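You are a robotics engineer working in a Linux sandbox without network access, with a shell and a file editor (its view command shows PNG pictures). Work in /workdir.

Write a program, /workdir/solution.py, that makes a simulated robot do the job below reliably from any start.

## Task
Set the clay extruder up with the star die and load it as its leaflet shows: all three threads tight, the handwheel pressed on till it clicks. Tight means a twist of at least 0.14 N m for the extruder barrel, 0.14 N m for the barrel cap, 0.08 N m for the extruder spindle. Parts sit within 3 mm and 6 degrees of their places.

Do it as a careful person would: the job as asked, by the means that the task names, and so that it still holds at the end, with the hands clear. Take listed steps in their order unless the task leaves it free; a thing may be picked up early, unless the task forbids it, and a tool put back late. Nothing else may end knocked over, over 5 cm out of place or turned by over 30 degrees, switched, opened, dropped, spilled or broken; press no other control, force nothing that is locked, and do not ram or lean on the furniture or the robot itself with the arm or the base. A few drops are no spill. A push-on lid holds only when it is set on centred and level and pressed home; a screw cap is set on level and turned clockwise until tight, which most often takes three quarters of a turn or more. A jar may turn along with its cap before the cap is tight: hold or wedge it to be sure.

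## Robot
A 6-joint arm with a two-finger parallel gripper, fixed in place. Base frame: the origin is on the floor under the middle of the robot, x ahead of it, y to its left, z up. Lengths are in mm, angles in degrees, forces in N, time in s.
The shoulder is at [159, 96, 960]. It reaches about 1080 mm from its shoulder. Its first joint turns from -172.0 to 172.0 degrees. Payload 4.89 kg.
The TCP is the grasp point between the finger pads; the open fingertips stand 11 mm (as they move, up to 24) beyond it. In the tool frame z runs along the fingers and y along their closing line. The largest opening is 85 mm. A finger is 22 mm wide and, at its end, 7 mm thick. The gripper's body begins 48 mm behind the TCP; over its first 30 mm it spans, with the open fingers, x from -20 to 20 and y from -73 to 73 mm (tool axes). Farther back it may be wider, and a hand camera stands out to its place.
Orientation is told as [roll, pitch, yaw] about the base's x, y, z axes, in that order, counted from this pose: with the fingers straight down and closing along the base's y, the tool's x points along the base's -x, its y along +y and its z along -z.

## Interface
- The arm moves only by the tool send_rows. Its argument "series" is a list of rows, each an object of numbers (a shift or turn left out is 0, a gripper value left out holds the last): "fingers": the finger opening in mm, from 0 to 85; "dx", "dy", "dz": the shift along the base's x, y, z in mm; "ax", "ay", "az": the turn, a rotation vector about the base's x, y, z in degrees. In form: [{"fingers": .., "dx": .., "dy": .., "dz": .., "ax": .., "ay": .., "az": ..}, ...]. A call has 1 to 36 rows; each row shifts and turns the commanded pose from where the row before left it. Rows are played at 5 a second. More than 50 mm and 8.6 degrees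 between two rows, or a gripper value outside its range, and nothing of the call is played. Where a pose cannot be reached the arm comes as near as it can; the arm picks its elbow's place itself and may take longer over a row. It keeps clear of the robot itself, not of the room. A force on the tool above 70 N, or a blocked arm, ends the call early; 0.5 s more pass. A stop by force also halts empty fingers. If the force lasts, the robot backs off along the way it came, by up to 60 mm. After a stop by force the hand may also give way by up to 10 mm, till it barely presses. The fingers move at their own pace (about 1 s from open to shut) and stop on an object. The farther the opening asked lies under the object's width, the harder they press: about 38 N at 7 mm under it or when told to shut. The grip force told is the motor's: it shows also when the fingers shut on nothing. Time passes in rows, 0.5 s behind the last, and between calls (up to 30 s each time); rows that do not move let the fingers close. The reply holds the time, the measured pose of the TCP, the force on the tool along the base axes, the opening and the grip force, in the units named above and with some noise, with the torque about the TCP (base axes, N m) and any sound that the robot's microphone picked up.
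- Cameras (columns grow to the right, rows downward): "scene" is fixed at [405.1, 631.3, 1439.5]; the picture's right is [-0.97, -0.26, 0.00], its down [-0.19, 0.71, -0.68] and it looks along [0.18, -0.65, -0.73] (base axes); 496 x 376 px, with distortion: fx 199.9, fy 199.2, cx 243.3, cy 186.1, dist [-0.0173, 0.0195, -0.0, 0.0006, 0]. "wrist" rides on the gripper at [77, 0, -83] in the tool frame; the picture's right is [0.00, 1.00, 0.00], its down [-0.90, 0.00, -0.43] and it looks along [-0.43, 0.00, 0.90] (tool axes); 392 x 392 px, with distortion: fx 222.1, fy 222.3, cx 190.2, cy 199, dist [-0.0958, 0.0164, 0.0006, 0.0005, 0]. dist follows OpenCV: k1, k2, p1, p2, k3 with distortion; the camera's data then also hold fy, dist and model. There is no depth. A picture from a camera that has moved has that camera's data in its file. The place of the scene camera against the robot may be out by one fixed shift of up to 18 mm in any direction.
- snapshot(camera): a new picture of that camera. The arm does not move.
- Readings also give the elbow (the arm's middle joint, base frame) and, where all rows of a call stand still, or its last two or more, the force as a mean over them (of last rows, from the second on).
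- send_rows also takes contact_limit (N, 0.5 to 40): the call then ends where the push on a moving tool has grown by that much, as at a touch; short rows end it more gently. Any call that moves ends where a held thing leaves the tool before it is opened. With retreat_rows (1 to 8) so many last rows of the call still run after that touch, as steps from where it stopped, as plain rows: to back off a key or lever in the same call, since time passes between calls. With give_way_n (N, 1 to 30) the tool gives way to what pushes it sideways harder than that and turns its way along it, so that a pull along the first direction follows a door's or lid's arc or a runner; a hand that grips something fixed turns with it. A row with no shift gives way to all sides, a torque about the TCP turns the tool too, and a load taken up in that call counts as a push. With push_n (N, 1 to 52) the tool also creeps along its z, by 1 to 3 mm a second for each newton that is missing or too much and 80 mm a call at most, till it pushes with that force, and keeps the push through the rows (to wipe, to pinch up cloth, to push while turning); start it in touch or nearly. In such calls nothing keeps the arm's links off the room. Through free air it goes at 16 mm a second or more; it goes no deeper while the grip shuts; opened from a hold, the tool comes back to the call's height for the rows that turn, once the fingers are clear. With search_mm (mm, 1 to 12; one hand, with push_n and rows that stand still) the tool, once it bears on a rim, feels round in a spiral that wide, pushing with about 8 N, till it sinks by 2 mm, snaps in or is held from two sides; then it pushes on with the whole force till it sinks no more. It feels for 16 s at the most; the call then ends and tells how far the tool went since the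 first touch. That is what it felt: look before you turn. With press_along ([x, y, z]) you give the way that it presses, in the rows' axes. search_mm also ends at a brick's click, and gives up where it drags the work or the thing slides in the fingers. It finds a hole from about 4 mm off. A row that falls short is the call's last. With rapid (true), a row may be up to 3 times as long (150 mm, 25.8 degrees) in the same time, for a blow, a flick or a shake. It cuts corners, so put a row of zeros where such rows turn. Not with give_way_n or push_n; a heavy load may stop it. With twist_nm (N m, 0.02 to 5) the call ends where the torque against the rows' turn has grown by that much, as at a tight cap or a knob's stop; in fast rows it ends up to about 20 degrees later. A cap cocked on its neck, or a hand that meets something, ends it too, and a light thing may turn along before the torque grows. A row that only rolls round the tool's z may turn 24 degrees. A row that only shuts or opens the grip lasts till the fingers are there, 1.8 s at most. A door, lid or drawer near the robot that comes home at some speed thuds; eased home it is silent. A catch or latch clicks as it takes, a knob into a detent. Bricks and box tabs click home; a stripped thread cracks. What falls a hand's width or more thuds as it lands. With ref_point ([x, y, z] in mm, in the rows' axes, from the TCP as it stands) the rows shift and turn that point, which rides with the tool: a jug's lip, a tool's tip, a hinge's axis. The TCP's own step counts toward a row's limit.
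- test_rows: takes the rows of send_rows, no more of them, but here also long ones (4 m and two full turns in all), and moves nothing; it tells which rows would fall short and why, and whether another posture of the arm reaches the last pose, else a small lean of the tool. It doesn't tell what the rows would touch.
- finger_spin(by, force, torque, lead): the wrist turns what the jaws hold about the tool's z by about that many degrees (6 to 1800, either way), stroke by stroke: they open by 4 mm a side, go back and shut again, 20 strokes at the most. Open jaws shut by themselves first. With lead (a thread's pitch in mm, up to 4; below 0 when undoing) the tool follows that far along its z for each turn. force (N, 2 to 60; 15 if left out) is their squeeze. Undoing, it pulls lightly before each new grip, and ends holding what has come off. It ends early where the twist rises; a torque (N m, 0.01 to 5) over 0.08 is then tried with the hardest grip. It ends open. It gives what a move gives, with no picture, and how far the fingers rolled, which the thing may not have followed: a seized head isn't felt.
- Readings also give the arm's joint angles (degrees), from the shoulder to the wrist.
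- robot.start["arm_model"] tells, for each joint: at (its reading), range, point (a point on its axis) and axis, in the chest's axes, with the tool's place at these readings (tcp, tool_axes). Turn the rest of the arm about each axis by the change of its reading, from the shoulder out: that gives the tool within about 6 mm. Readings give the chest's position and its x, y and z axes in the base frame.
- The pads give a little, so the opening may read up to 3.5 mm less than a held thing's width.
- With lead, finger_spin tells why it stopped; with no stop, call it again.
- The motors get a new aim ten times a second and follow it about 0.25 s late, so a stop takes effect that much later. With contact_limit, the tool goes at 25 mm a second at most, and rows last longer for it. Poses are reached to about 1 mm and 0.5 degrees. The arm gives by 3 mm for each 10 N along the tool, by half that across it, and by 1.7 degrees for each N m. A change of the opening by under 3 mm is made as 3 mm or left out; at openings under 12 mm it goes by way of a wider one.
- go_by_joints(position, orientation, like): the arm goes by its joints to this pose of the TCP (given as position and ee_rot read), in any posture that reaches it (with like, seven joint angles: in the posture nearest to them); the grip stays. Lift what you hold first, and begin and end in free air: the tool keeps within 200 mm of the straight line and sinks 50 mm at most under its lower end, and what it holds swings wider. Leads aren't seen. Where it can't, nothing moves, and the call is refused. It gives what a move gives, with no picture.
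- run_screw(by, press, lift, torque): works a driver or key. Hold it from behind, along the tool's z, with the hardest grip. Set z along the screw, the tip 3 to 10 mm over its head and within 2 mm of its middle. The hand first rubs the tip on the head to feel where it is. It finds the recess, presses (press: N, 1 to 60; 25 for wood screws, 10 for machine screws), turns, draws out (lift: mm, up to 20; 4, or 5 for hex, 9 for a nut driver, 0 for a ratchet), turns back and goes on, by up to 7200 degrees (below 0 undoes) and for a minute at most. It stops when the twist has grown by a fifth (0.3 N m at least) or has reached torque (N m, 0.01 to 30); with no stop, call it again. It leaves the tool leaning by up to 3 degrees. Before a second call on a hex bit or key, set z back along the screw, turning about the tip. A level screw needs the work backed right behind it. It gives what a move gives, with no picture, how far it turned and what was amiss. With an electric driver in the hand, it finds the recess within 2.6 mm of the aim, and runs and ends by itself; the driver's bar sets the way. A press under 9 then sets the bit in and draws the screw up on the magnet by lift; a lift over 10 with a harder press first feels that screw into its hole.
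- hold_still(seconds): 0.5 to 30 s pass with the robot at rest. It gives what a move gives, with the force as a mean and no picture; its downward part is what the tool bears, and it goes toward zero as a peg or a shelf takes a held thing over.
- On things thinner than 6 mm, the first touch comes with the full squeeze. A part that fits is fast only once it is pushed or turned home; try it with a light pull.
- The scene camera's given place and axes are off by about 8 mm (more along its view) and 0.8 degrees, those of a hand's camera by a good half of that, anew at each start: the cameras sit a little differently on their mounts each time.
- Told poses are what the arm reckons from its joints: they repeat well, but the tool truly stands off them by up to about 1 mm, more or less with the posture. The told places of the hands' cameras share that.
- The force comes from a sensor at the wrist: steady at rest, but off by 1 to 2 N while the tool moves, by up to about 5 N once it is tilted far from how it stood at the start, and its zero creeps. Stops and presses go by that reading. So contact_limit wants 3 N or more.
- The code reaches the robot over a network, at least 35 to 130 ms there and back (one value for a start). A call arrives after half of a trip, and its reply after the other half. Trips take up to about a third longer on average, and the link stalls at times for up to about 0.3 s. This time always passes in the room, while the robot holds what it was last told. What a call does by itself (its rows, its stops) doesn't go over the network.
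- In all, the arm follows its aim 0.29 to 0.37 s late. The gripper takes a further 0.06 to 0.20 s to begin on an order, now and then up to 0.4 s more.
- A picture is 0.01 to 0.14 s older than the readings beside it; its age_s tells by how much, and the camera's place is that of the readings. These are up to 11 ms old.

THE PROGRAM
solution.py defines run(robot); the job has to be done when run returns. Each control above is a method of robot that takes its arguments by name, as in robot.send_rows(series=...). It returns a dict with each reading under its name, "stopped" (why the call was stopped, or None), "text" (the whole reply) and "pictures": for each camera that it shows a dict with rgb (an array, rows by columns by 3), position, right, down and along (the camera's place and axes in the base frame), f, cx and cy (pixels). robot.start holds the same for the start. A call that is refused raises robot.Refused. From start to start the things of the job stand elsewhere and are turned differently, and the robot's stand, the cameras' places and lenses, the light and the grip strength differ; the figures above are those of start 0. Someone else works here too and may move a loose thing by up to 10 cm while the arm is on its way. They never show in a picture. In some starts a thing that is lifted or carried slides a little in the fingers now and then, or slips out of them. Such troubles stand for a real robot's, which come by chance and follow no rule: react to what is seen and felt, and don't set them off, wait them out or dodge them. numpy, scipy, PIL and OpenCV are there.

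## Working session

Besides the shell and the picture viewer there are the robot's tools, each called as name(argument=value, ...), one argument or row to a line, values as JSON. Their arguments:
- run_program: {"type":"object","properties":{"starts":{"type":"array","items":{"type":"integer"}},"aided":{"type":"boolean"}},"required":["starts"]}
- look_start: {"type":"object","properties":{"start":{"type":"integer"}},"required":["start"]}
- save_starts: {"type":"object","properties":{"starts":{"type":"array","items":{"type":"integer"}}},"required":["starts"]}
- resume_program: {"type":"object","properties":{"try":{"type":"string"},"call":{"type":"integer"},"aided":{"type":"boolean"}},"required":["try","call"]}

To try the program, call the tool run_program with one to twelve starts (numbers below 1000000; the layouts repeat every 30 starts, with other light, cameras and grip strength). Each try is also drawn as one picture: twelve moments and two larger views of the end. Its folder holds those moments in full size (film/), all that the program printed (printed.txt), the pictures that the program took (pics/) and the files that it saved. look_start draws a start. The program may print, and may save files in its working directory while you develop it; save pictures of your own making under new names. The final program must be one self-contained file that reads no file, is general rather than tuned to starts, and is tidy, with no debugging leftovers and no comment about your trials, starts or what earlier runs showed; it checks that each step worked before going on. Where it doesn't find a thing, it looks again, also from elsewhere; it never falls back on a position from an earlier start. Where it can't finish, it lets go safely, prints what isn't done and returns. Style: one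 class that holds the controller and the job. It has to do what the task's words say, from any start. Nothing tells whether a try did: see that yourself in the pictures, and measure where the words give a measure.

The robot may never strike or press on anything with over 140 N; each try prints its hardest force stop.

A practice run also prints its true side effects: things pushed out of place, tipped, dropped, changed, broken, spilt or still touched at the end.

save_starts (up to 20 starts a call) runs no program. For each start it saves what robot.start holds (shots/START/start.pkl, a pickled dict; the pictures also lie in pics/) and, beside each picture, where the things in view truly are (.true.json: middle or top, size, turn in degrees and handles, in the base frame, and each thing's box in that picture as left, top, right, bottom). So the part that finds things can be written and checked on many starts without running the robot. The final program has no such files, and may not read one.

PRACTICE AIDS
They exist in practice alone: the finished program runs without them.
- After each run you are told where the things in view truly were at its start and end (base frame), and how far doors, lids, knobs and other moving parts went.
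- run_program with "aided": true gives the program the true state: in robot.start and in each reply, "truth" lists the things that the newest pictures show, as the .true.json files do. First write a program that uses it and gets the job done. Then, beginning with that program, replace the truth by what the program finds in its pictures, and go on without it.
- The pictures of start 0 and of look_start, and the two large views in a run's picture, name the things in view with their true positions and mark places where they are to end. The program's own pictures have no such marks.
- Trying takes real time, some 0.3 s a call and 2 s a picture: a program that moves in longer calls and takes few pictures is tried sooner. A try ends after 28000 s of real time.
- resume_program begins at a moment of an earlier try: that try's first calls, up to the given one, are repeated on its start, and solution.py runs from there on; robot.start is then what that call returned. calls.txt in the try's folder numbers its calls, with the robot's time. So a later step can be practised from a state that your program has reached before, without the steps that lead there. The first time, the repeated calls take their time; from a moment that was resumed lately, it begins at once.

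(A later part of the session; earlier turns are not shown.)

View /workdir/tmp/a.png

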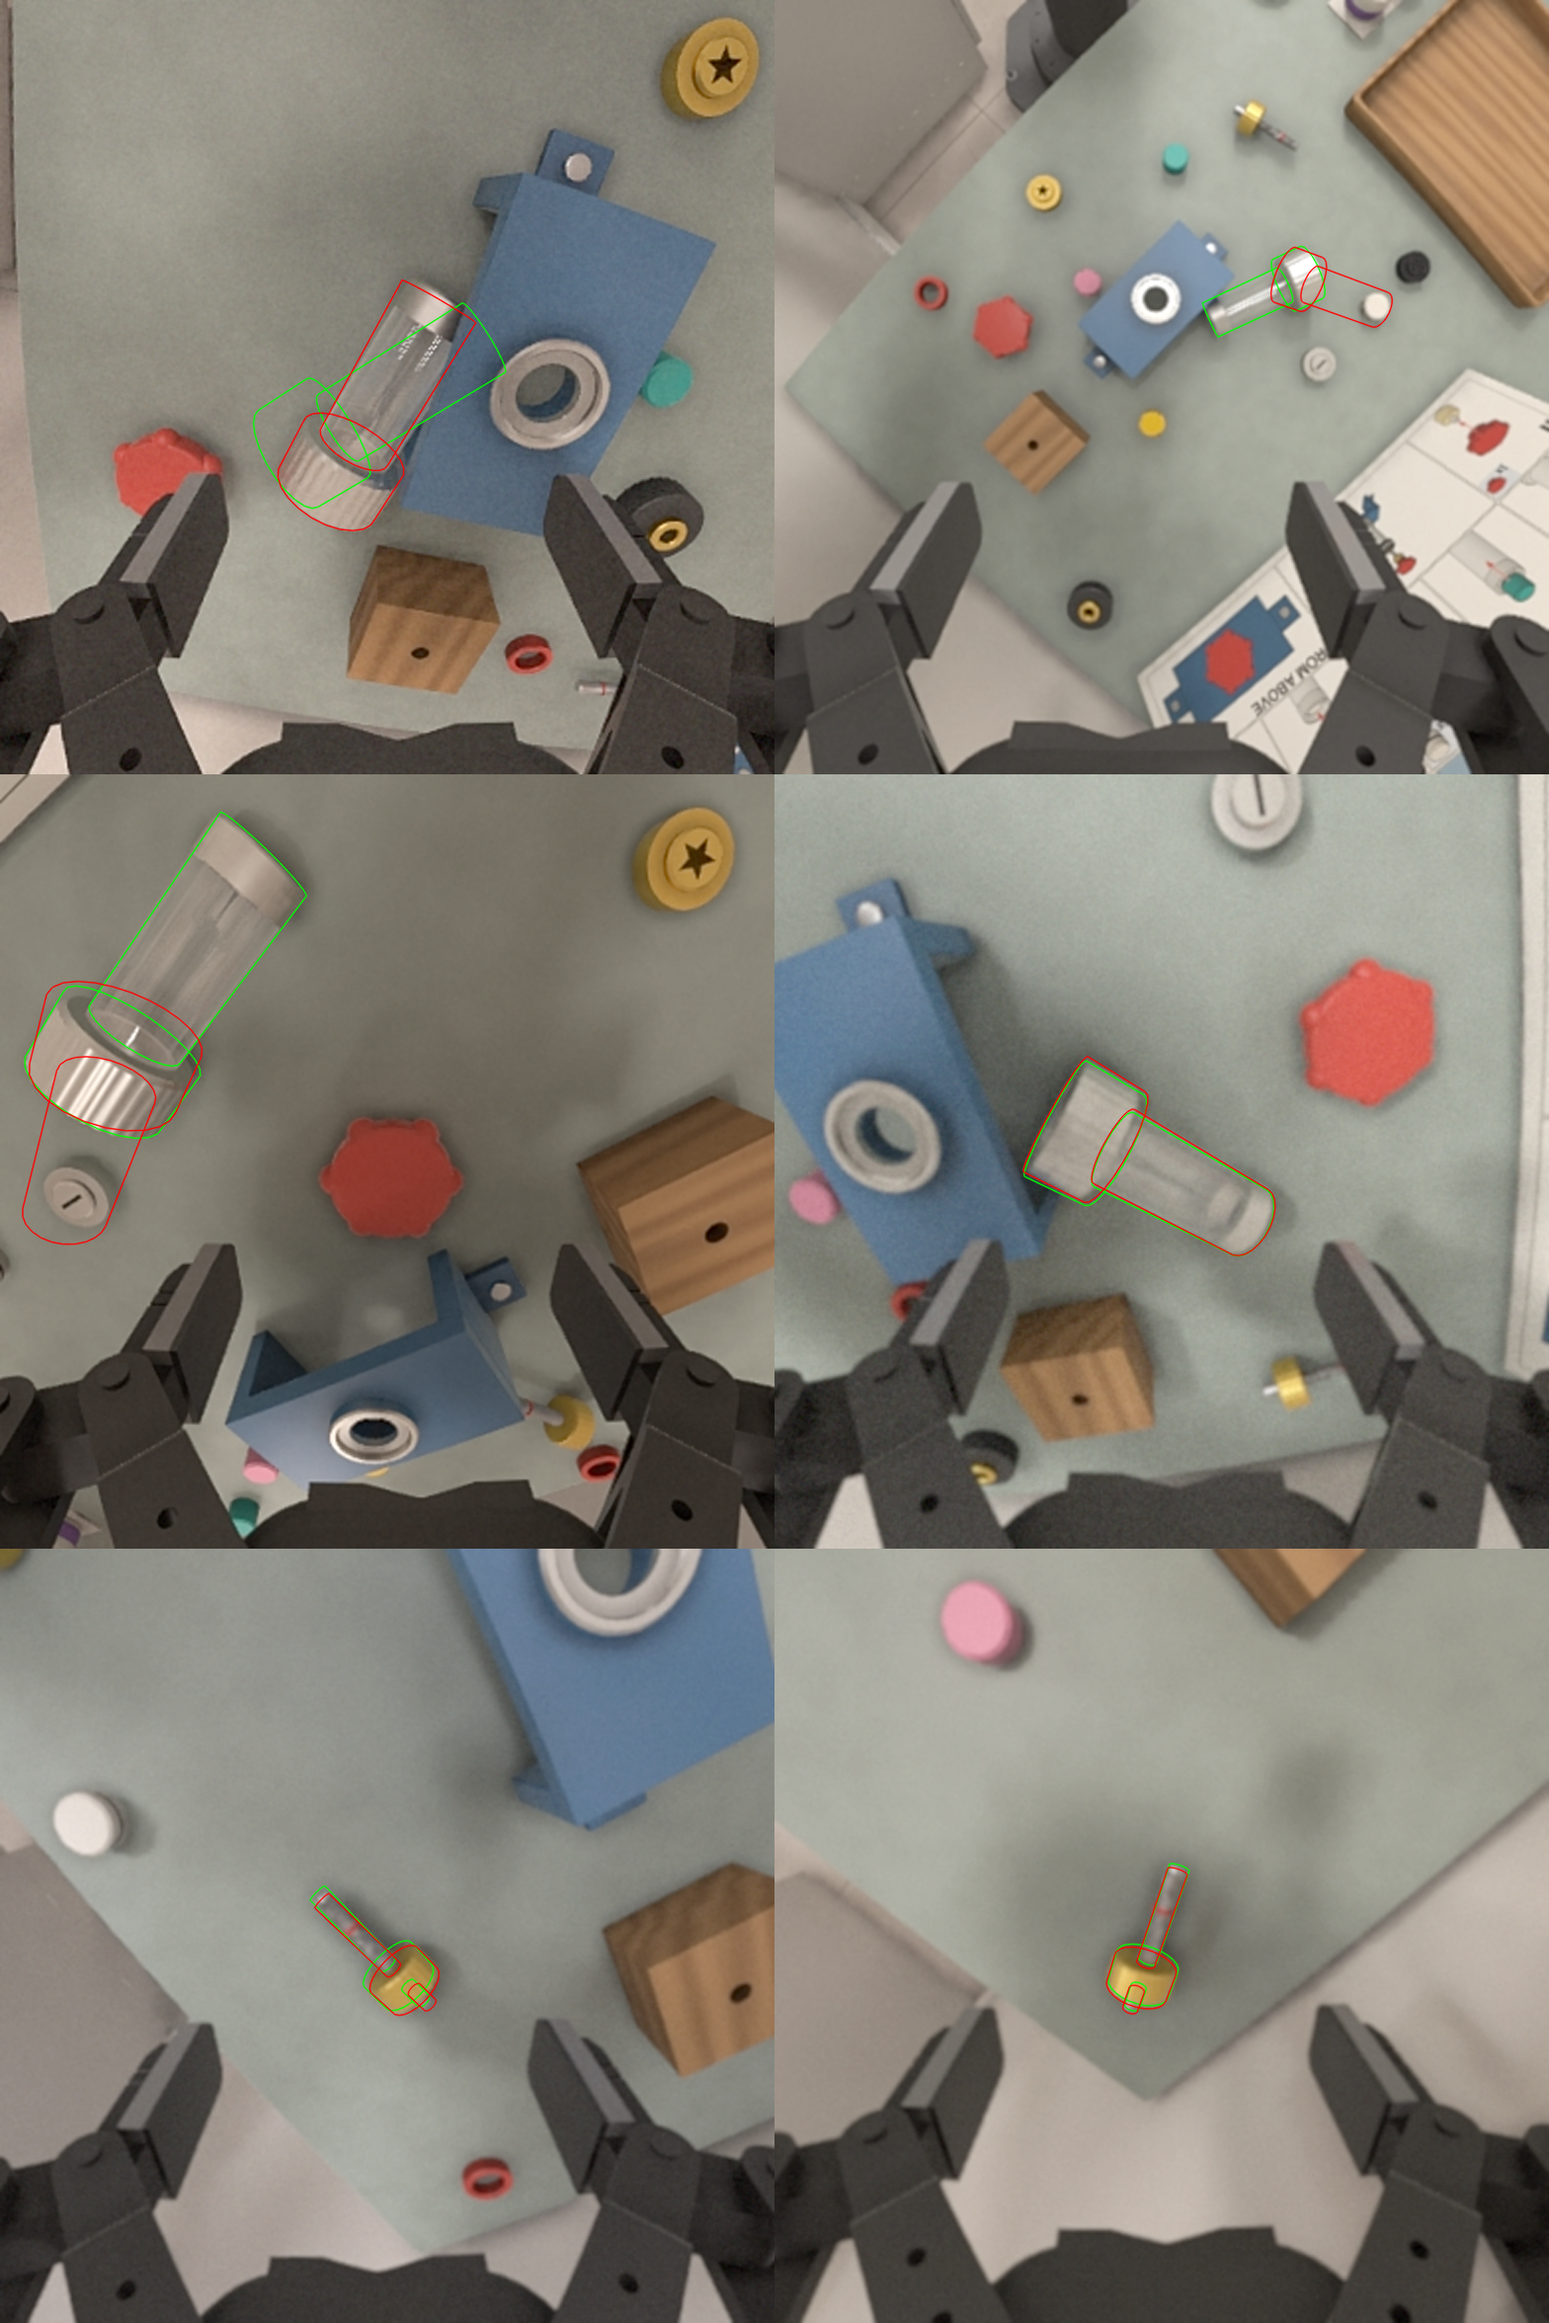

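```bash
cd /workdir && ls -la . src tmp | head -100 && cat build.sh && wc -l src/*.py && cat src/00_head.py
```

```text
.:
total 76
drwxr-xr-x  8 agent agent  4096 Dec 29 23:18 .
drwxr-xr-x 22 root  root   4096 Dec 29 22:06 ..
-rwxr-xr-x  1 agent agent    65 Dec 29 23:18 build.sh
drwxr-xr-x  2 agent agent  4096 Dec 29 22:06 pics
drwxr-xr-x 34 agent agent  4096 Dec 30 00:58 runs
drwxr-xr-x 32 agent agent  4096 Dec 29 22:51 shots
-rw-r--r--  1 agent agent 36907 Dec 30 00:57 solution.py
drwxr-xr-x  3 agent agent  4096 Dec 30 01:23 src
drwxr-xr-x  3 agent agent  4096 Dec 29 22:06 start0
drwxr-xr-x  2 agent agent  4096 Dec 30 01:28 tmp

src:
total 100
drwxr-xr-x 3 agent agent  4096 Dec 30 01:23 .
drwxr-xr-x 8 agent agent  4096 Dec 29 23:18 ..
-rw-r--r-- 1 agent agent 12376 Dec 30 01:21 00_head.py
-rw-r--r-- 1 agent agent 12034 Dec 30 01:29 01_vision.py
-rw-r--r-- 1 agent agent  9566 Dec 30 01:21 10_motion.py
-rw-r--r-- 1 agent agent  8315 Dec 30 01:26 20_looking.py
-rw-r--r-- 1 agent agent  7910 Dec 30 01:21 30_handling.py
-rw-r--r-- 1 agent agent  6440 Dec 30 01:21 40_job.py
-rw-r--r-- 1 agent agent   652 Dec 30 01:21 dev_base.py
-rw-r--r-- 1 agent agent  1952 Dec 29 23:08 dev_collect.py
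-rw-r--r-- 1 agent agent  7826 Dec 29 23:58 dev_exp.py
-rw-r--r-- 1 agent agent   501 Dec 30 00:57 exp.py
drwxr-xr-x 2 agent agent  4096 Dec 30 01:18 old

tmp:
total 9820
drwxr-xr-x 2 agent agent    4096 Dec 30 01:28 .
drwxr-xr-x 8 agent agent    4096 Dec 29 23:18 ..
-rw-r--r-- 1 agent agent 3911616 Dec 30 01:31 a.png
-rw-r--r-- 1 agent agent 1135869 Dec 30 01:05 b.png
-rw-r--r-- 1 agent agent     493 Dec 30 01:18 b1.py
-rw-r--r-- 1 agent agent    2107 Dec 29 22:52 base.py
-rw-r--r-- 1 agent agent     677 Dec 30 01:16 c.py
-rw-r--r-- 1 agent agent   57293 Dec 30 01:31 core_now.py
-rw-r--r-- 1 agent agent    2031 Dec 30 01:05 cs.py
-rw-r--r-- 1 agent agent    2905 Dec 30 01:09 d1.py
-rw-r--r-- 1 agent agent     441 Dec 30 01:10 d2.py
-rw-r--r-- 1 agent agent     764 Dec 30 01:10 d3.py
-rw-r--r-- 1 agent agent    1007 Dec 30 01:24 ds.py
-rw-r--r-- 1 agent agent     775 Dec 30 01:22 e0.py
-rw-r--r-- 1 agent agent    1593 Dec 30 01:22 e1.py
-rw-r--r-- 1 agent agent    1221 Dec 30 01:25 e2.py
-rw-r--r-- 1 agent agent   79338 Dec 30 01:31 e2_0.pkl
-rw-r--r-- 1 agent agent   74682 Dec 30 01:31 e2_1.pkl
-rw-r--r-- 1 agent agent     850 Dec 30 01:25 e2s.py
-rw-r--r-- 1 agent agent     975 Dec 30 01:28 e3.py
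-rw-r--r-- 1 agent agent    1576 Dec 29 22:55 lay.py
-rw-r--r-- 1 agent agent    1039 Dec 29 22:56 lay2.py
-rw-r--r-- 1 agent agent     687 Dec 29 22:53 m.py
-rw-r--r-- 1 agent agent 2192481 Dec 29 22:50 m1.png
-rw-r--r-- 1 agent agent 2357601 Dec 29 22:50 m2.png
-rw-r--r-- 1 agent agent     841 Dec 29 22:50 mont.py
-rw-r--r-- 1 agent agent    2998 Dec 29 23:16 mounts.pkl
-rw-r--r-- 1 agent agent    2141 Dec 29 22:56 o.py
-rw-r--r-- 1 agent agent    4107 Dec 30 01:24 o0.txt
-rw-r--r-- 1 agent agent    3600 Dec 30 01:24 o1.txt
-rw-r--r-- 1 agent agent     822 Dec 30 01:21 off.py
-rw-r--r-- 1 agent agent     931 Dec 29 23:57 q.py
-rw-r--r-- 1 agent agent    1326 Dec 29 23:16 sf.py
-rw-r--r-- 1 agent agent    5159 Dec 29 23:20 state_a.pkl
-rw-r--r-- 1 agent agent    5230 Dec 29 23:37 state_b.pkl
-rw-r--r-- 1 agent agent    5231 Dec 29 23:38 state_c.pkl
-rw-r--r-- 1 agent agent    5061 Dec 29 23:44 state_d.pkl
-rw-r--r-- 1 agent agent    4429 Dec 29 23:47 state_e.pkl
-rw-r--r-- 1 agent agent    4356 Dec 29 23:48 state_f.pkl
-rw-r--r-- 1 agent agent    4189 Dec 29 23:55 state_g.pkl
-rw-r--r-- 1 agent agent    4226 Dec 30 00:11 state_h.pkl
-rw-r--r-- 1 agent agent    4227 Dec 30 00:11 state_i.pkl
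-rw-r--r-- 1 agent agent    4130 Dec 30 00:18 state_j.pkl
-rw-r--r-- 1 agent agent    4168 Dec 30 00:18 state_k.pkl
-rw-r--r-- 1 agent agent    1672 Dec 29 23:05 t1.py
-rw-r--r-- 1 agent agent    2709 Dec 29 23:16 t2.py
-rw-r--r-- 1 agent agent     897 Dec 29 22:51 util.py
-rw-r--r-- 1 agent agent     613 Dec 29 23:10 v.py
-rw-r--r-- 1 agent agent    1136 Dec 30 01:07 wf.py
-rw-r--r-- 1 agent agent     847 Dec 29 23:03 z.py
-rw-r--r-- 1 agent agent     660 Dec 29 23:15 z2.py
-rw-r--r-- 1 agent agent     473 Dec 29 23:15 z3.py
#!/bin/bash
cd /workdir/src; cat [0-9]*.py "$@" > ../solution.py
  264 src/00_head.py
  218 src/01_vision.py
  185 src/10_motion.py
  147 src/20_looking.py
  141 src/30_handling.py
  149 src/40_job.py
    9 src/dev_base.py
   30 src/dev_collect.py
  103 src/dev_exp.py
   13 src/exp.py
 1259 total
"""Assemble and load the clay extruder as its leaflet shows.

Lengths are in mm, angles in degrees.  Poses are 4 x 4 matrices in the base
frame.  A part's own frame has its origin in the middle of its foot and z along
its axis.  The bench frame has its origin on the table under the stand's seat,
x towards the spindle block and y towards the leaflet.
"""
import itertools
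import re

import cv2
import numpy as np
from scipy.optimize import least_squares
from scipy.spatial.transform import Rotation

UP = np.array([0.0, 0.0, 1.0])
TABLE_Z = 740.0
HAND_DOWN = np.diag([-1.0, 1.0, -1.0])

# The arm: foot of the first axis, link lengths and sideways offsets.
ARM_FOOT = np.array([60.0, 0.0, 960.0])
UPPER_ARM, FOREARM, WRIST_SIDE, WRIST_LINK, HAND_LENGTH, ARM_SIDE = 425.0, 392.0, 127.0, 100.0, 242.0, 7.0
JOINT_RANGE = np.array([[-160, 160], [-85, 105], [12, 158], [-55, 260], [25, 155], [-165, 165]])

# The bench, in the bench frame.  Boxes are (x0, x1, y0, y1, z0, z1).
STAND_TOP, SEAT_TOP, BLOCK_TOP = 50.0, 55.0, 37.0
SIDE_WALL, BACK_WALL, FRONT_EDGE, FAR_END = 296.0, 470.0, -200.0, -360.0
LEAFLET_LEFT, LEAFLET_FOOT, LEAFLET_TOP, LEAFLET_LEAN = -205.0, 241.0, 265.0, 28.0
STAND = [(-53, 53, -30, 30, 40, STAND_TOP), (-53, -43, -30, 30, 0, 40), (43, 53, -30, 30, 0, 40),
         (-77, -53, -11, 11, 0, 8), (53, 77, -11, 11, 0, 8)]
BLOCK, BLOCK_HOLE = (120, 180, -20, 40, 0, BLOCK_TOP), (150.0, 10.0, 3.0)
TRAY, TUBS, LIDS = (-425, -235, -8, 238, 0, 25), (-555, -297, -82, -38, 0, 30), (-600, -257, -157, -113, 0, 12)
FURNITURE = np.array([*STAND, BLOCK, TRAY, TUBS, LIDS], float)
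SURVEY = [(-110, -110, 0), (160, -110, 0), (150, 120, 0), (-110, 120, 0)]

# Each part is a stack of coaxial cylinders (radius, from, to), listed from its foot up.
DIE, LOG = [(14.0, 0, 10), (8.5, 10, 13)], [(10.6, 0, 16)]
SHAPES = {
    'die': DIE, 'ribbon die': DIE, 'hair die': DIE,
    'seal': [(14.0, 0, 9)],
    'barrel': [(23.0, 0, 24), (15.5, 24, 90)],
    'pink log': LOG, 'yellow log': LOG, 'teal log': LOG,
    'piston': [(11.0, 0, 14)],
    'cap': [(20.7, 0, 15), (9.0, 15, 20)],
    'spindle': [(3.8, 0, 40), (13.0, 40, 53), (3.3, 53, 63)],
    'handwheel': [(12.0, 0, 9), (24.5, 9, 21)],
}
# The tilts from upright at which a part rests: as it is laid out, then after a fall.
RESTS = {'barrel': (95.5,), 'spindle': (90,)}

# Where parts are gripped: width, height on the axis and lowest height of the fingertips.  The first grip fits a part.
LOG_GRIP = [(21.2, 13, 9)]
GRIPS = {'die': [(28, 7, 3)], 'seal': [(28, 6, 2.5)], 'piston': [(22, 11, 7.5)], 'cap': [(41, 10, 4)],
         'pink log': LOG_GRIP, 'yellow log': LOG_GRIP, 'teal log': LOG_GRIP, 'spindle': [(26, 46.5, 40)],
         'barrel': [(31, 75, 58), (31, 48, 32), (46, 12, 3)], 'handwheel': [(48, 15, 10)]}

# The leaflet's order.  Heights over the table: the rim that a part's foot has to pass, the foot when the hand
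# has set the part in, and the face that the fingertips can touch once it is fitted.
STEPS = {'die': (55, 53, 66), 'seal': (66, 63, 72), 'barrel': (72, 55, 140),
         'pink log': (140, 132.5, 140), 'yellow log': (140, 132.5, 140), 'teal log': (140, 132.5, 140),
         'piston': (140, 134, 140), 'cap': (140, 135, 150), 'spindle': (150, 142, 188),
         'handwheel': (197.5, 189.5, 209)}
FILLING = {'pink log': 87, 'yellow log': 103, 'teal log': 119, 'piston': 134}  # their tops in the barrel
THREADS = {'barrel': (1.5, 0.3), 'cap': (1.5, 0.3), 'spindle': (1.2, 0.18)}  # pitch, and twist to give in N m


def unit(v):
    return v / np.linalg.norm(v, axis=-1, keepdims=True)


def turn(vector):
    """Rotation matrix of a rotation vector in degrees."""
    return Rotation.from_rotvec(np.array(vector, float), degrees=True).as_matrix()


def turn_of(matrix):
    return Rotation.from_matrix(matrix).as_rotvec(degrees=True)


def make_pose(position=(0, 0, 0), rotation=np.eye(3)):
    pose = np.eye(4)
    pose[:3, :3], pose[:3, 3] = rotation, position
    return pose


def shifted(pose, shift):
    pose = pose.copy()
    pose[..., :3, 3] += shift
    return pose


def apply(pose, points):
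    """Points of a pose's own frame in the frame around it."""
    return np.asarray(points, float) @ np.swapaxes(pose[..., :3, :3], -1, -2) + (
        pose[:3, 3] if pose.ndim == 2 else pose[:, None, :3, 3])


def invert(pose):
    return np.linalg.inv(pose)


def hand_rotation(yaw, tilt=0.0):
    """Fingers closing level; a positive tilt lowers the camera and points them away from it."""
    return turn([0, 0, yaw]) @ turn([0, -tilt, 0]) @ HAND_DOWN


def line(start, goal, step, step_turn=6.0):
    """Poses on the straight way after start, up to goal."""
    shift, swing = goal[:3, 3] - start[:3, 3], turn_of(goal[:3, :3] @ start[:3, :3].T)
    count = int(np.ceil(max(np.linalg.norm(shift) / step, np.linalg.norm(swing) / step_turn, 1e-6)))
    return np.array([make_pose(start[:3, 3] + shift * s, turn(swing * s) @ start[:3, :3])
                     for s in np.arange(1, count + 1) / count])


def ring(radius, height, count=24):
    angle = np.arange(count) * 2 * np.pi / count
    return np.stack([radius * np.cos(angle), radius * np.sin(angle), np.full(count, float(height))], 1)


def box(x0, x1, y0, y1, z0, z1):
    """Points on a box, so that a part of it can be drawn where the rest is out of view."""
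    return np.array(list(itertools.product(np.linspace(x0, x1, 5), np.linspace(y0, y1, 5), (z0, z1))))


def cylinder(radius, start, end):
    return np.vstack([ring(radius, start), ring(radius, end)])


def skin(name):
    """Points all over a part, in its own frame."""
    return np.vstack([ring(radius, height, 12) for radius, start, end in SHAPES[name]
                      for height in np.linspace(start, end, 2 + int(end - start) // 15)])


def part_distance(name, pose, points):
    local = apply(invert(pose), points)
    off_axis, along = np.hypot(local[..., 0], local[..., 1]), local[..., 2]
    return np.min([np.maximum.reduce([off_axis - radius, start - along, along - end])
                   for radius, start, end in SHAPES[name]], 0)


def overlaps(name, pose, parts):
    """Whether a part would lie in any of some others, given by name."""
    centre = apply(pose, skin(name)).mean(0)
    return any(min(part_distance(other, place, centre), part_distance(name, pose, apply(place, skin(other)).mean(0))) < 3
               for other, place in parts.items())


def resting(name, tilt, level=TABLE_Z):
    """The pose of a part that rests on a level at a tilt."""
    rotation = turn([0, tilt, 0])
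    return make_pose(UP * (level - (skin(name) @ rotation[2]).min()), rotation)


def spun(pose, angle, about):
    """A pose turned about the plumb line through a point."""
    return make_pose(about, turn(UP * angle)) @ shifted(pose, -np.asarray(about))


def tip_reach(opening):
    """How far the fingertips stand beyond the TCP."""
    return np.sqrt(57.0 ** 2 - (opening / 2 - 5.5) ** 2) - 32.4


def hand_spheres(opening):
    """The hand as spheres (x, y, z, radius) in the tool frame."""
    half, tip = opening / 2, tip_reach(opening)
    outline = [(0, 0), (4, 0), (7.5, 0), (13, 7), (0, 8), (13.5, 14), (0, 16), (14, 22), (0, 25), (14, 32)]
    side = [(x, half + y, tip - z, 0) for x in (-11, -5.5, 0, 5.5, 11) for y, z in outline]
    knuckle = np.array([half + 24, tip - 52])
    crank = np.array([np.interp(opening, [0, 28, 85], [50, 57, 63]), np.interp(opening, [0, 28, 85], [-62, -70, -88])])
    side += [(x, *(knuckle + (crank - knuckle) * s), 10) for x in (-5, 5) for s in (0, 0.33, 0.67, 1)]
    side += [(x, half + 9, tip - 45, 9) for x in (-11, 11)] + [(x, 25, -70, 14) for x in (-7, 7)]
    body = [(0, 0, -63, 16), (80, 0, -99, 22), (55, 0, -117, 9), (-42, 0, -94, 18), (-42, 0, -112, 18)]
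    body += [(0, 0, z, 42) for z in (-112, -140, -170, -205)]
    return np.array(side + [(x, -y, z, r) for x, y, z, r in side] + body, float)


def grasp_pose(point, rotation, width, floor):
    """The tool pose that has a point between the pads, as deep as fingertips that stay over a floor allow."""
    lean = np.arccos(min(-rotation[2, 2], 1))
    aside = -np.sign(rotation[2, 0]) * min(6, np.degrees(lean) / 4)
    depth = min(17, (point[2] - floor - (11 - abs(aside)) * np.sin(lean)) / np.cos(lean))
    return make_pose(point - rotation @ [aside, 0, tip_reach(width) - depth], rotation)


def lean_of(pose):
    """The tilt of the hand that sets a part upright, from the part's pose in the tool frame."""
    return np.degrees(np.arctan2(-pose[..., 0, 2], -pose[..., 2, 2]))


def solve_arm(poses):
    """Joint angles for tool poses, whether they can be had, and the arm's links as spheres."""
    x, z = poses[:, :3, 0], poses[:, :3, 2]
    wrist = poses[:, :3, 3] - HAND_LENGTH * z - ARM_FOOT
    offset = (WRIST_SIDE + ARM_SIDE) / np.hypot(wrist[:, 0], wrist[:, 1])
    pan = np.arctan2(wrist[:, 1], wrist[:, 0]) - np.arcsin(np.minimum(offset, 1))
    out = np.stack([np.cos(pan), np.sin(pan), 0 * pan], 1)
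    side = np.cross(UP, out)
    lean = np.arctan2(-z[:, 2], (z * out).sum(1))
    link = out * np.sin(lean)[:, None] + UP * np.cos(lean)[:, None]
    bend = wrist - WRIST_LINK * link
    end = bend - WRIST_SIDE * side
    r, h = (end * out).sum(1), end[:, 2]
    elbow = np.arccos(np.clip((r * r + h * h - UPPER_ARM ** 2 - FOREARM ** 2) / (2 * UPPER_ARM * FOREARM), -1, 1))
    lift = np.arctan2(r, h) - np.arctan2(FOREARM * np.sin(elbow), UPPER_ARM + FOREARM * np.cos(elbow))
    joints = np.degrees(np.stack([
        pan, lift, elbow, lift + elbow + np.pi / 2 - lean, np.arccos(np.clip((z * side).sum(1), -1, 1)),
        np.arctan2((np.cross(x, link) * z).sum(1), -(link * x).sum(1))], 1))
    reachable = ((joints >= JOINT_RANGE[:, 0]) & (joints <= JOINT_RANGE[:, 1])).all(1) & (offset < 0.8)
    top = UPPER_ARM * (out * np.sin(lift)[:, None] + UP * np.cos(lift)[:, None]) + ARM_SIDE * side
    centres = [wrist, wrist - 25 * z, (wrist + bend) / 2, bend, bend - 25 * link, (bend + end) / 2, end, end - 25 * side]
    centres += [end + (top - end) * s for s in (0.2, 0.4, 0.6, 0.8, 1)]
    return joints, reachable, np.stack(centres, 1) + ARM_FOOT


def tool_pose(joints):
    pan, lift, elbow, pitch, swing, roll = np.radians(joints)
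    out = np.array([np.cos(pan), np.sin(pan), 0])
    side, lean = np.cross(UP, out), lift + elbow + np.pi / 2 - pitch
    upper, fore, link, normal = (out * np.sin(a) + UP * np.cos(a) for a in (lift, lift + elbow, lean, lean + np.pi / 2))
    z = normal * np.sin(swing) + side * np.cos(swing)
    x = turn(z * np.degrees(roll)) @ -link
    position = (ARM_FOOT + UPPER_ARM * upper + FOREARM * fore + (WRIST_SIDE + ARM_SIDE) * side
                + WRIST_LINK * link + HAND_LENGTH * z)
    return make_pose(position, np.stack([x, np.cross(z, x), z], 1))


def project(view, points):
    """Pixels of points; those out of the lens's field come back far off the picture."""
    local = (np.asarray(points, float) - view['pose'][:3, 3]) @ view['pose'][:3, :3]
    x, y = np.moveaxis(local[..., :2] / np.maximum(local[..., 2:], 1e-3), -1, 0)
    k1, k2, p1, p2, k3 = view['dist']
    r2 = np.minimum(x * x + y * y, 3.0)
    scale = 1 + r2 * (k1 + r2 * (k2 + r2 * k3))
    bent = np.stack([x * scale + 2 * p1 * x * y + p2 * (r2 + 2 * x * x),
                     y * scale + 2 * p2 * x * y + p1 * (r2 + 2 * y * y)], -1)
    return np.where((r2 < 3.0)[..., None], bent * np.diag(view['K'])[:2] + view['K'][:2, 2], -1e4)


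def on_plane(view, pixels, z):
    """Where the rays through pixels meet the level z."""
    flat = cv2.undistortPoints(np.array(pixels, float).reshape(-1, 1, 2), view['K'], view['dist']).reshape(-1, 2)
    rays = np.c_[flat, np.ones(len(flat))] @ view['pose'][:3, :3].T
    eye = view['pose'][:3, 3]
    return eye + rays * (z - eye[2]) / np.minimum(rays[:, 2:], -1e-3)


def sample(image, pixels):
    """Nearest values of a map at pixels, zero outside it."""
    column, row = np.moveaxis(np.round(pixels).astype(int), -1, 0)
    inside = (column >= 0) & (row >= 0) & (column < image.shape[1]) & (row < image.shape[0])
    return image[row * inside, column * inside] * inside


def grid(xs, ys, z):
    return np.array([(x, y, z) for x in xs for y in ys], float)


def camera_pose(picture):
    axes = np.stack([picture['right'], picture['down'], picture['along']], 1)
    return make_pose(picture['position'], Rotation.from_matrix(axes).as_matrix())
```

```bash
cd /workdir && cat src/01_vision.py
```

```text
def mark(colour, cylinders, holes=()):
    return colour, [cylinder(*each) for each in cylinders], [cylinder(*each) for each in holes]


# Colours as logarithms of red and of blue over green, counted from those of the table.
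COLOURS = {'red': (1.0, -0.05), 'pink': (0.57, 0.25), 'teal': (-0.85, 0.0), 'blue': (-0.28, 0.33),
           'wood': (0.41, -0.37), 'brass': (0.28, -0.72), 'yellow': (0.3, -1.5)}
GREY, TABLE_COLOUR, UNSEEN = 0.085, np.array([0.0, -0.11]), 0.3

# What a thing looks like: marks, each a colour with the convex solids that show it and those cut out of them.
MARKS = {
    'die': [mark('brass', DIE)],
    'ribbon die': [mark('grey', DIE)],
    'hair die': [mark('black', DIE)],
    'seal': [mark('red', SHAPES['seal'], [(8.5, 4.5, 4.5)])],
    'barrel': [mark('grey', SHAPES['barrel'][:1]), mark('grey', [(15.5, 80, 90)]), mark('grey', SHAPES['barrel'])],
    'pink log': [mark('pink', LOG)],
    'yellow log': [mark('yellow', LOG)],
    'teal log': [mark('teal', LOG)],
    'piston': [mark('grey', SHAPES['piston']), mark('white', [(11.0, 9, 14)])],
    'cap': [mark('brass', SHAPES['cap'][1:], [(3.5, 20, 20)]), mark('black', SHAPES['cap'][:1], SHAPES['cap'][1:])],
    'spindle': [mark('brass', SHAPES['spindle'][1:2]), mark('grey', SHAPES['spindle'][::2], SHAPES['spindle'][1:2])],
    'handwheel': [mark('red', SHAPES['handwheel'])],
    'seat': [mark('not blue', [(17.8, 0, 0)])],
    'hole': [mark('shade', [(4.5, 0, 0)])],
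    'knob': [mark('brass', SHAPES['spindle'][1:2], SHAPES['spindle'][2:])],
    'bench': [('blue', [box(*each) for each in STAND], [ring(17.8, SEAT_TOP)]), ('wood', [box(*BLOCK)], [])],
}
# Where two things fit the same spot, the one with more to show is believed.
HEAD_START = {'spindle': 0.4, 'cap': 0.4, 'barrel': 0.35, 'handwheel': 0.3, 'piston': 0.2, 'seal': 0.1, 'hair die': 0.25}


def ramp(values, start, end):
    return np.clip((values - start) / (end - start), 0, 1)


def read_picture(picture, pose):
    """A picture with its lens, its camera's pose and its logarithmic colours."""
    log = cv2.GaussianBlur(np.log(np.asarray(picture['rgb'], np.float32) + 3), (0, 0), 0.7)
    return {'pose': pose, 'dist': np.array(picture.get('dist', np.zeros(5)), float),
            'K': np.array([[picture['f'], 0, picture['cx']],
                           [0, picture.get('fy', picture['f']), picture['cy']], [0, 0, 1]], float),
            'tint': log[..., ::2] - log[..., 1:2], 'light': log.mean(2), 'hidden': np.zeros(log.shape[:2], bool)}


def coloured(view, table_colour):
    """The view with a map for each colour: how much of it each pixel shows, from 0 to 1."""
    tint, maps = (view['tint'] - table_colour).astype(np.float32), {}
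    red, blue = tint[..., 0], tint[..., 1]
    for name, (r, b) in COLOURS.items():
        size = np.hypot(r, b)
        along, across = (red * r + blue * b) / size, np.abs(red * b - blue * r) / size
        maps[name] = ramp(along / size, 0.1, 0.75) * ramp(across / (0.06 + 0.14 * np.abs(along)), 1.5, 0.9)
    maps['yellow'] *= ramp(-blue, 0.8, 1.15)
    maps['brass'] *= ramp(-blue, 1.3, 1.0)
    maps['not blue'] = 1 - maps['blue']
    maps['table'] = ramp(np.linalg.norm(cv2.GaussianBlur(tint, (0, 0), 1.2), axis=2), 0.06, 0.025)
    weight = maps['table'] * (view['light'] > np.median(view['light']) - 0.7) + 1e-3
    light = view['light'] - cv2.GaussianBlur(view['light'] * weight, (0, 0), 14) / cv2.GaussianBlur(weight, (0, 0), 14)
    plain = ramp(np.hypot(red - GREY, blue), 0.35, 0.2)
    greyness = np.maximum(np.clip(red / GREY, -0.4, 1.2), ramp(light, 0.2, 0.55) * 1.4 - 0.4)
    maps['grey'] = greyness * ramp(np.hypot(red - GREY, blue), 0.2, 0.13)
    slits = grow(cv2.morphologyEx(light, cv2.MORPH_BLACKHAT, np.ones((7, 7), np.uint8)), 3)
    maps['white'] = plain * ramp(light, 0.15, 0.35) * ramp(slits, 0.2, 0.1)
    maps['black'] = plain * ramp(light, -0.2, -0.5)
    maps['shade'] = ramp(view['light'] - cv2.GaussianBlur(view['light'], (0, 0), 14), -0.1, -0.6)
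    return hide(dict(view, maps=maps), view['hidden'])


def hide(view, mask):
    maps = {name: np.where(mask, UNSEEN, values).astype(np.float32) for name, values in view.get('maps', {}).items()}
    return dict(view, hidden=view['hidden'] | mask, maps=maps)


def draw(outlines, corner, size, fine=4):
    """How much of each pixel of a window the convex hulls of some sets of pixels cover."""
    canvas = np.zeros(np.multiply(size[::-1], fine), np.uint8)
    for pixels in outlines:
        pixels = (pixels[pixels[:, 0] > -1e3] - corner + 0.5) * fine - 0.5
        if len(pixels) > 2:
            cv2.fillConvexPoly(canvas, cv2.convexHull(np.round(pixels * 8).astype(np.int32)), 255, shift=3)
    return cv2.resize(canvas, tuple(size), interpolation=cv2.INTER_AREA).astype(np.float32) / 255


def grow(mask, pixels):
    return cv2.dilate(mask, cv2.getStructuringElement(cv2.MORPH_ELLIPSE, (2 * pixels + 1,) * 2))


def covered(view, pose, solids, margin):
    """Mask of what convex solids, given by their points in the frame of a pose, cover in a picture."""
    outlines = [project(view, apply(pose, solid)) for solid in solids]
    return grow(draw(outlines, 0, view['light'].shape[::-1], 1), margin) > 0


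def shown(view, name, pose):
    """The share of a part that lies in the open part of a picture."""
    return sample(~view['hidden'], project(view, apply(pose, skin(name)))).mean()


def hand_solids(opening):
    """What the hand's camera sees of the hand, as convex solids in the tool frame."""
    half, tip = opening / 2, tip_reach(opening)
    pad, back = box(-11, 11, half, half + 7.5, tip - 38, tip), box(-8, 8, half + 4, half + 14.5, tip - 38, tip - 6)
    link = np.vstack([box(-19, 19, half + 0.5, half + 17, tip - 48, tip - 38), box(-19, 19, 6, 20, -66, -66)])
    crank = np.vstack([box(-14, 14, half + 10, half + 34, tip - 41, tip - 41), box(-14, 14, 50, 73, -70, -70)])
    return [box(-19, 19, -85, 85, -70, -47)] + [
        solid * [1, side, 1] for solid in (pad, back, link, crank) for side in (-1, 1)]


def middle(name, pose):
    """The middle of a thing's first mark."""
    return apply(pose, np.vstack(MARKS[name][0][1]).mean(0))


def match(view, name, pose, reach):
    """Slide a thing level, by up to reach pixels, to where its marks fit a picture best.

    A mark scores by how much more of its colour lies inside it than just around it.  Returns (score, pose).
    """
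    marks = [(colour, *[[project(view, apply(pose, solid)) for solid in solids] for solids in groups])
             for colour, *groups in MARKS[name]]
    pixels = np.vstack([outline for _, outlines, _ in marks for outline in outlines])
    if pixels.min() < -300 or pixels.max() > 800:
        return 0.0, pose
    band = int(np.clip(np.ptp(pixels, axis=0).min() / 6, 3, 7))
    corner = np.floor(pixels.min(0)).astype(int) - 2 * band
    size = np.ceil(pixels.max(0)).astype(int) + 2 * band + 1 - corner
    offset = np.c_[np.eye(2), reach - corner]
    scores = 1
    for colour, solids, holes in marks:
        inside = draw(solids, corner, size) * (1 - draw(holes, corner, size))
        around = grow(inside, band) - inside
        window = cv2.warpAffine(view['maps'][colour], offset, tuple(size + 2 * reach), borderValue=UNSEEN)
        kernel = cv2.GaussianBlur(inside / (inside.sum() + 1e-3) - around / (around.sum() + 1e-3), (0, 0), band / 4)
        scores = scores * np.maximum(cv2.matchTemplate(window, kernel, cv2.TM_CCORR), 0.02) ** (1 / len(marks))
    row, column = np.unravel_index(scores[1:-1, 1:-1].argmax(), (2 * reach - 1,) * 2)
    peak = scores[row:row + 3, column:column + 3]
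    shift = np.array([column + summit(*peak[1]), row + summit(*peak[:, 1])]) + 1 - reach
    centre = middle(name, pose)
    start, end = on_plane(view, project(view, centre) + [0 * shift, shift], centre[2])
    return float(peak[1, 1]), shifted(pose, end - start)


def summit(before, at, after):
    """Where a parabola through three evenly spaced values has its top, from -1 to 1."""
    return float(np.clip((after - before) / max(2 * (2 * at - before - after), 1e-6), -1, 1))


def refine(view, name, pose, reach=4, turning=False):
    """Match a thing closely, turning it too if asked.  Returns (score, pose)."""
    score, pose = match(view, name, pose, reach)
    for step in (10, 6, 4, 3) if turning else ():
        centre = middle(name, pose)
        scores = [match(view, name, spun(pose, side * step, centre), 4)[0] for side in (-1, 1)]
        score, pose = match(view, name, spun(pose, step * summit(scores[0], score, scores[1]), centre), 4)
    for _ in range(2):
        score, pose = match(view, name, pose, 3)
    return score, pose


def candidates(view, name, rest, count=4):
    """Matches (score, pose) for a part that lies somewhere at the tilt and height of a pose."""
    turning, centre = abs(rest[2, 2]) < 0.99, middle(name, rest)
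    near = view['pose'][2, 3] - centre[2] < 190
    blobs = cv2.GaussianBlur(view['maps'][MARKS[name][0][0]] * ~view['hidden'], (0, 0), 7 if near else 3)
    blobs += 0.2 * cv2.GaussianBlur(blobs, (0, 0), 12)
    rows, columns = np.nonzero((blobs >= grow(blobs, 16 if near else 9)) & (blobs > 0.15))
    order = np.argsort(-blobs[rows, columns])[:2 * count]
    found = []
    for spot in on_plane(view, np.c_[columns, rows][order], centre[2]) if len(order) else ():
        pose = shifted(rest, spot - centre)
        reach = int(np.clip(3600 / np.linalg.norm(spot - view['pose'][:3, 3]), 4, 28))
        trials = [match(view, name, spun(pose, yaw, spot), reach) for yaw in range(0, 360 if turning else 1, 20)]
        found.append(max(trials, key=lambda each: each[0]))
    found.sort(key=lambda each: -each[0])
    return [refine(view, name, pose, turning=turning) for score, pose in found[:count] if score > 0.25]


def with_balls(view, pose):
    """The handwheel's pose, turned so that its x points at one of the six balls on its rim."""
    rim = sample(view['maps']['red'], project(view, apply(pose, ring(26, 15, 120))))
    return pose @ make_pose(rotation=turn(-UP * np.angle(np.fft.rfft(rim)[6], deg=True) / 6))


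def guess_bench(view):
    """Rough match (score, pose) of stand, spindle block and tray in a picture, whatever its colour cast."""
    red, blue = np.moveaxis(view['tint'] - TABLE_COLOUR, -1, 0)
    paint = (blue > 0.24) & (red < -0.2)
    wood = (red > 0.22) & (red < 0.8) & (blue < -0.11) & (blue > -0.84)
    rows, columns = np.nonzero(paint)
    if not len(rows):
        return 0.0, None
    spots = on_plane(view, np.c_[columns, rows], TABLE_Z + STAND_TOP)[:, :2]
    spots = np.unique(np.round(spots[np.abs(np.linalg.norm(spots, axis=1) - 700) < 400] / 8), axis=0) * 8
    marks = [(grid(np.linspace(-47, 47, 6), np.linspace(-24, 24, 4), STAND_TOP), paint, 1.0),
             (grid((128, 150, 172), (-12, 10, 32), BLOCK_TOP), wood, 0.6),
             (grid(np.linspace(-410, -250, 4), np.linspace(10, 220, 4), 5), wood, 0.5)]
    best, poses = (0.0, None), np.array([make_pose([*spot, TABLE_Z]) for spot in spots])
    for yaw in range(0, 360 if len(spots) else 0, 4):
        poses[:, :3, :3] = turn(UP * yaw)
        score = sum(weight * sample(mask, project(view, apply(poses, points))).mean(1) for points, mask, weight in marks)
        if score.max() > best[0]:
            best = score.max(), poses[score.argmax()].copy()
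    return best


def fit_leaflet(views, bench):
    """A frame on the leaflet's foot, where the bare table ends, with x along it."""
    feet = np.array([bench @ make_pose([0, y, 0], turn(UP * yaw))
                     for y in np.arange(130, 320, 3.0) for yaw in np.arange(-21, 22, 1.5)])
    scores = np.zeros(len(feet))
    for view in views:
        front, back = (project(view, apply(feet, grid(np.linspace(-140, 200, 18), [y], 0))) for y in (-6, 6))
        seen = sample(~view['hidden'], front) & sample(~view['hidden'], back)
        scores += (seen * (sample(view['maps']['table'], front) - sample(view['maps']['table'], back))).sum(1)
    return feet[scores.argmax()] if scores.max() > 5 else None
```

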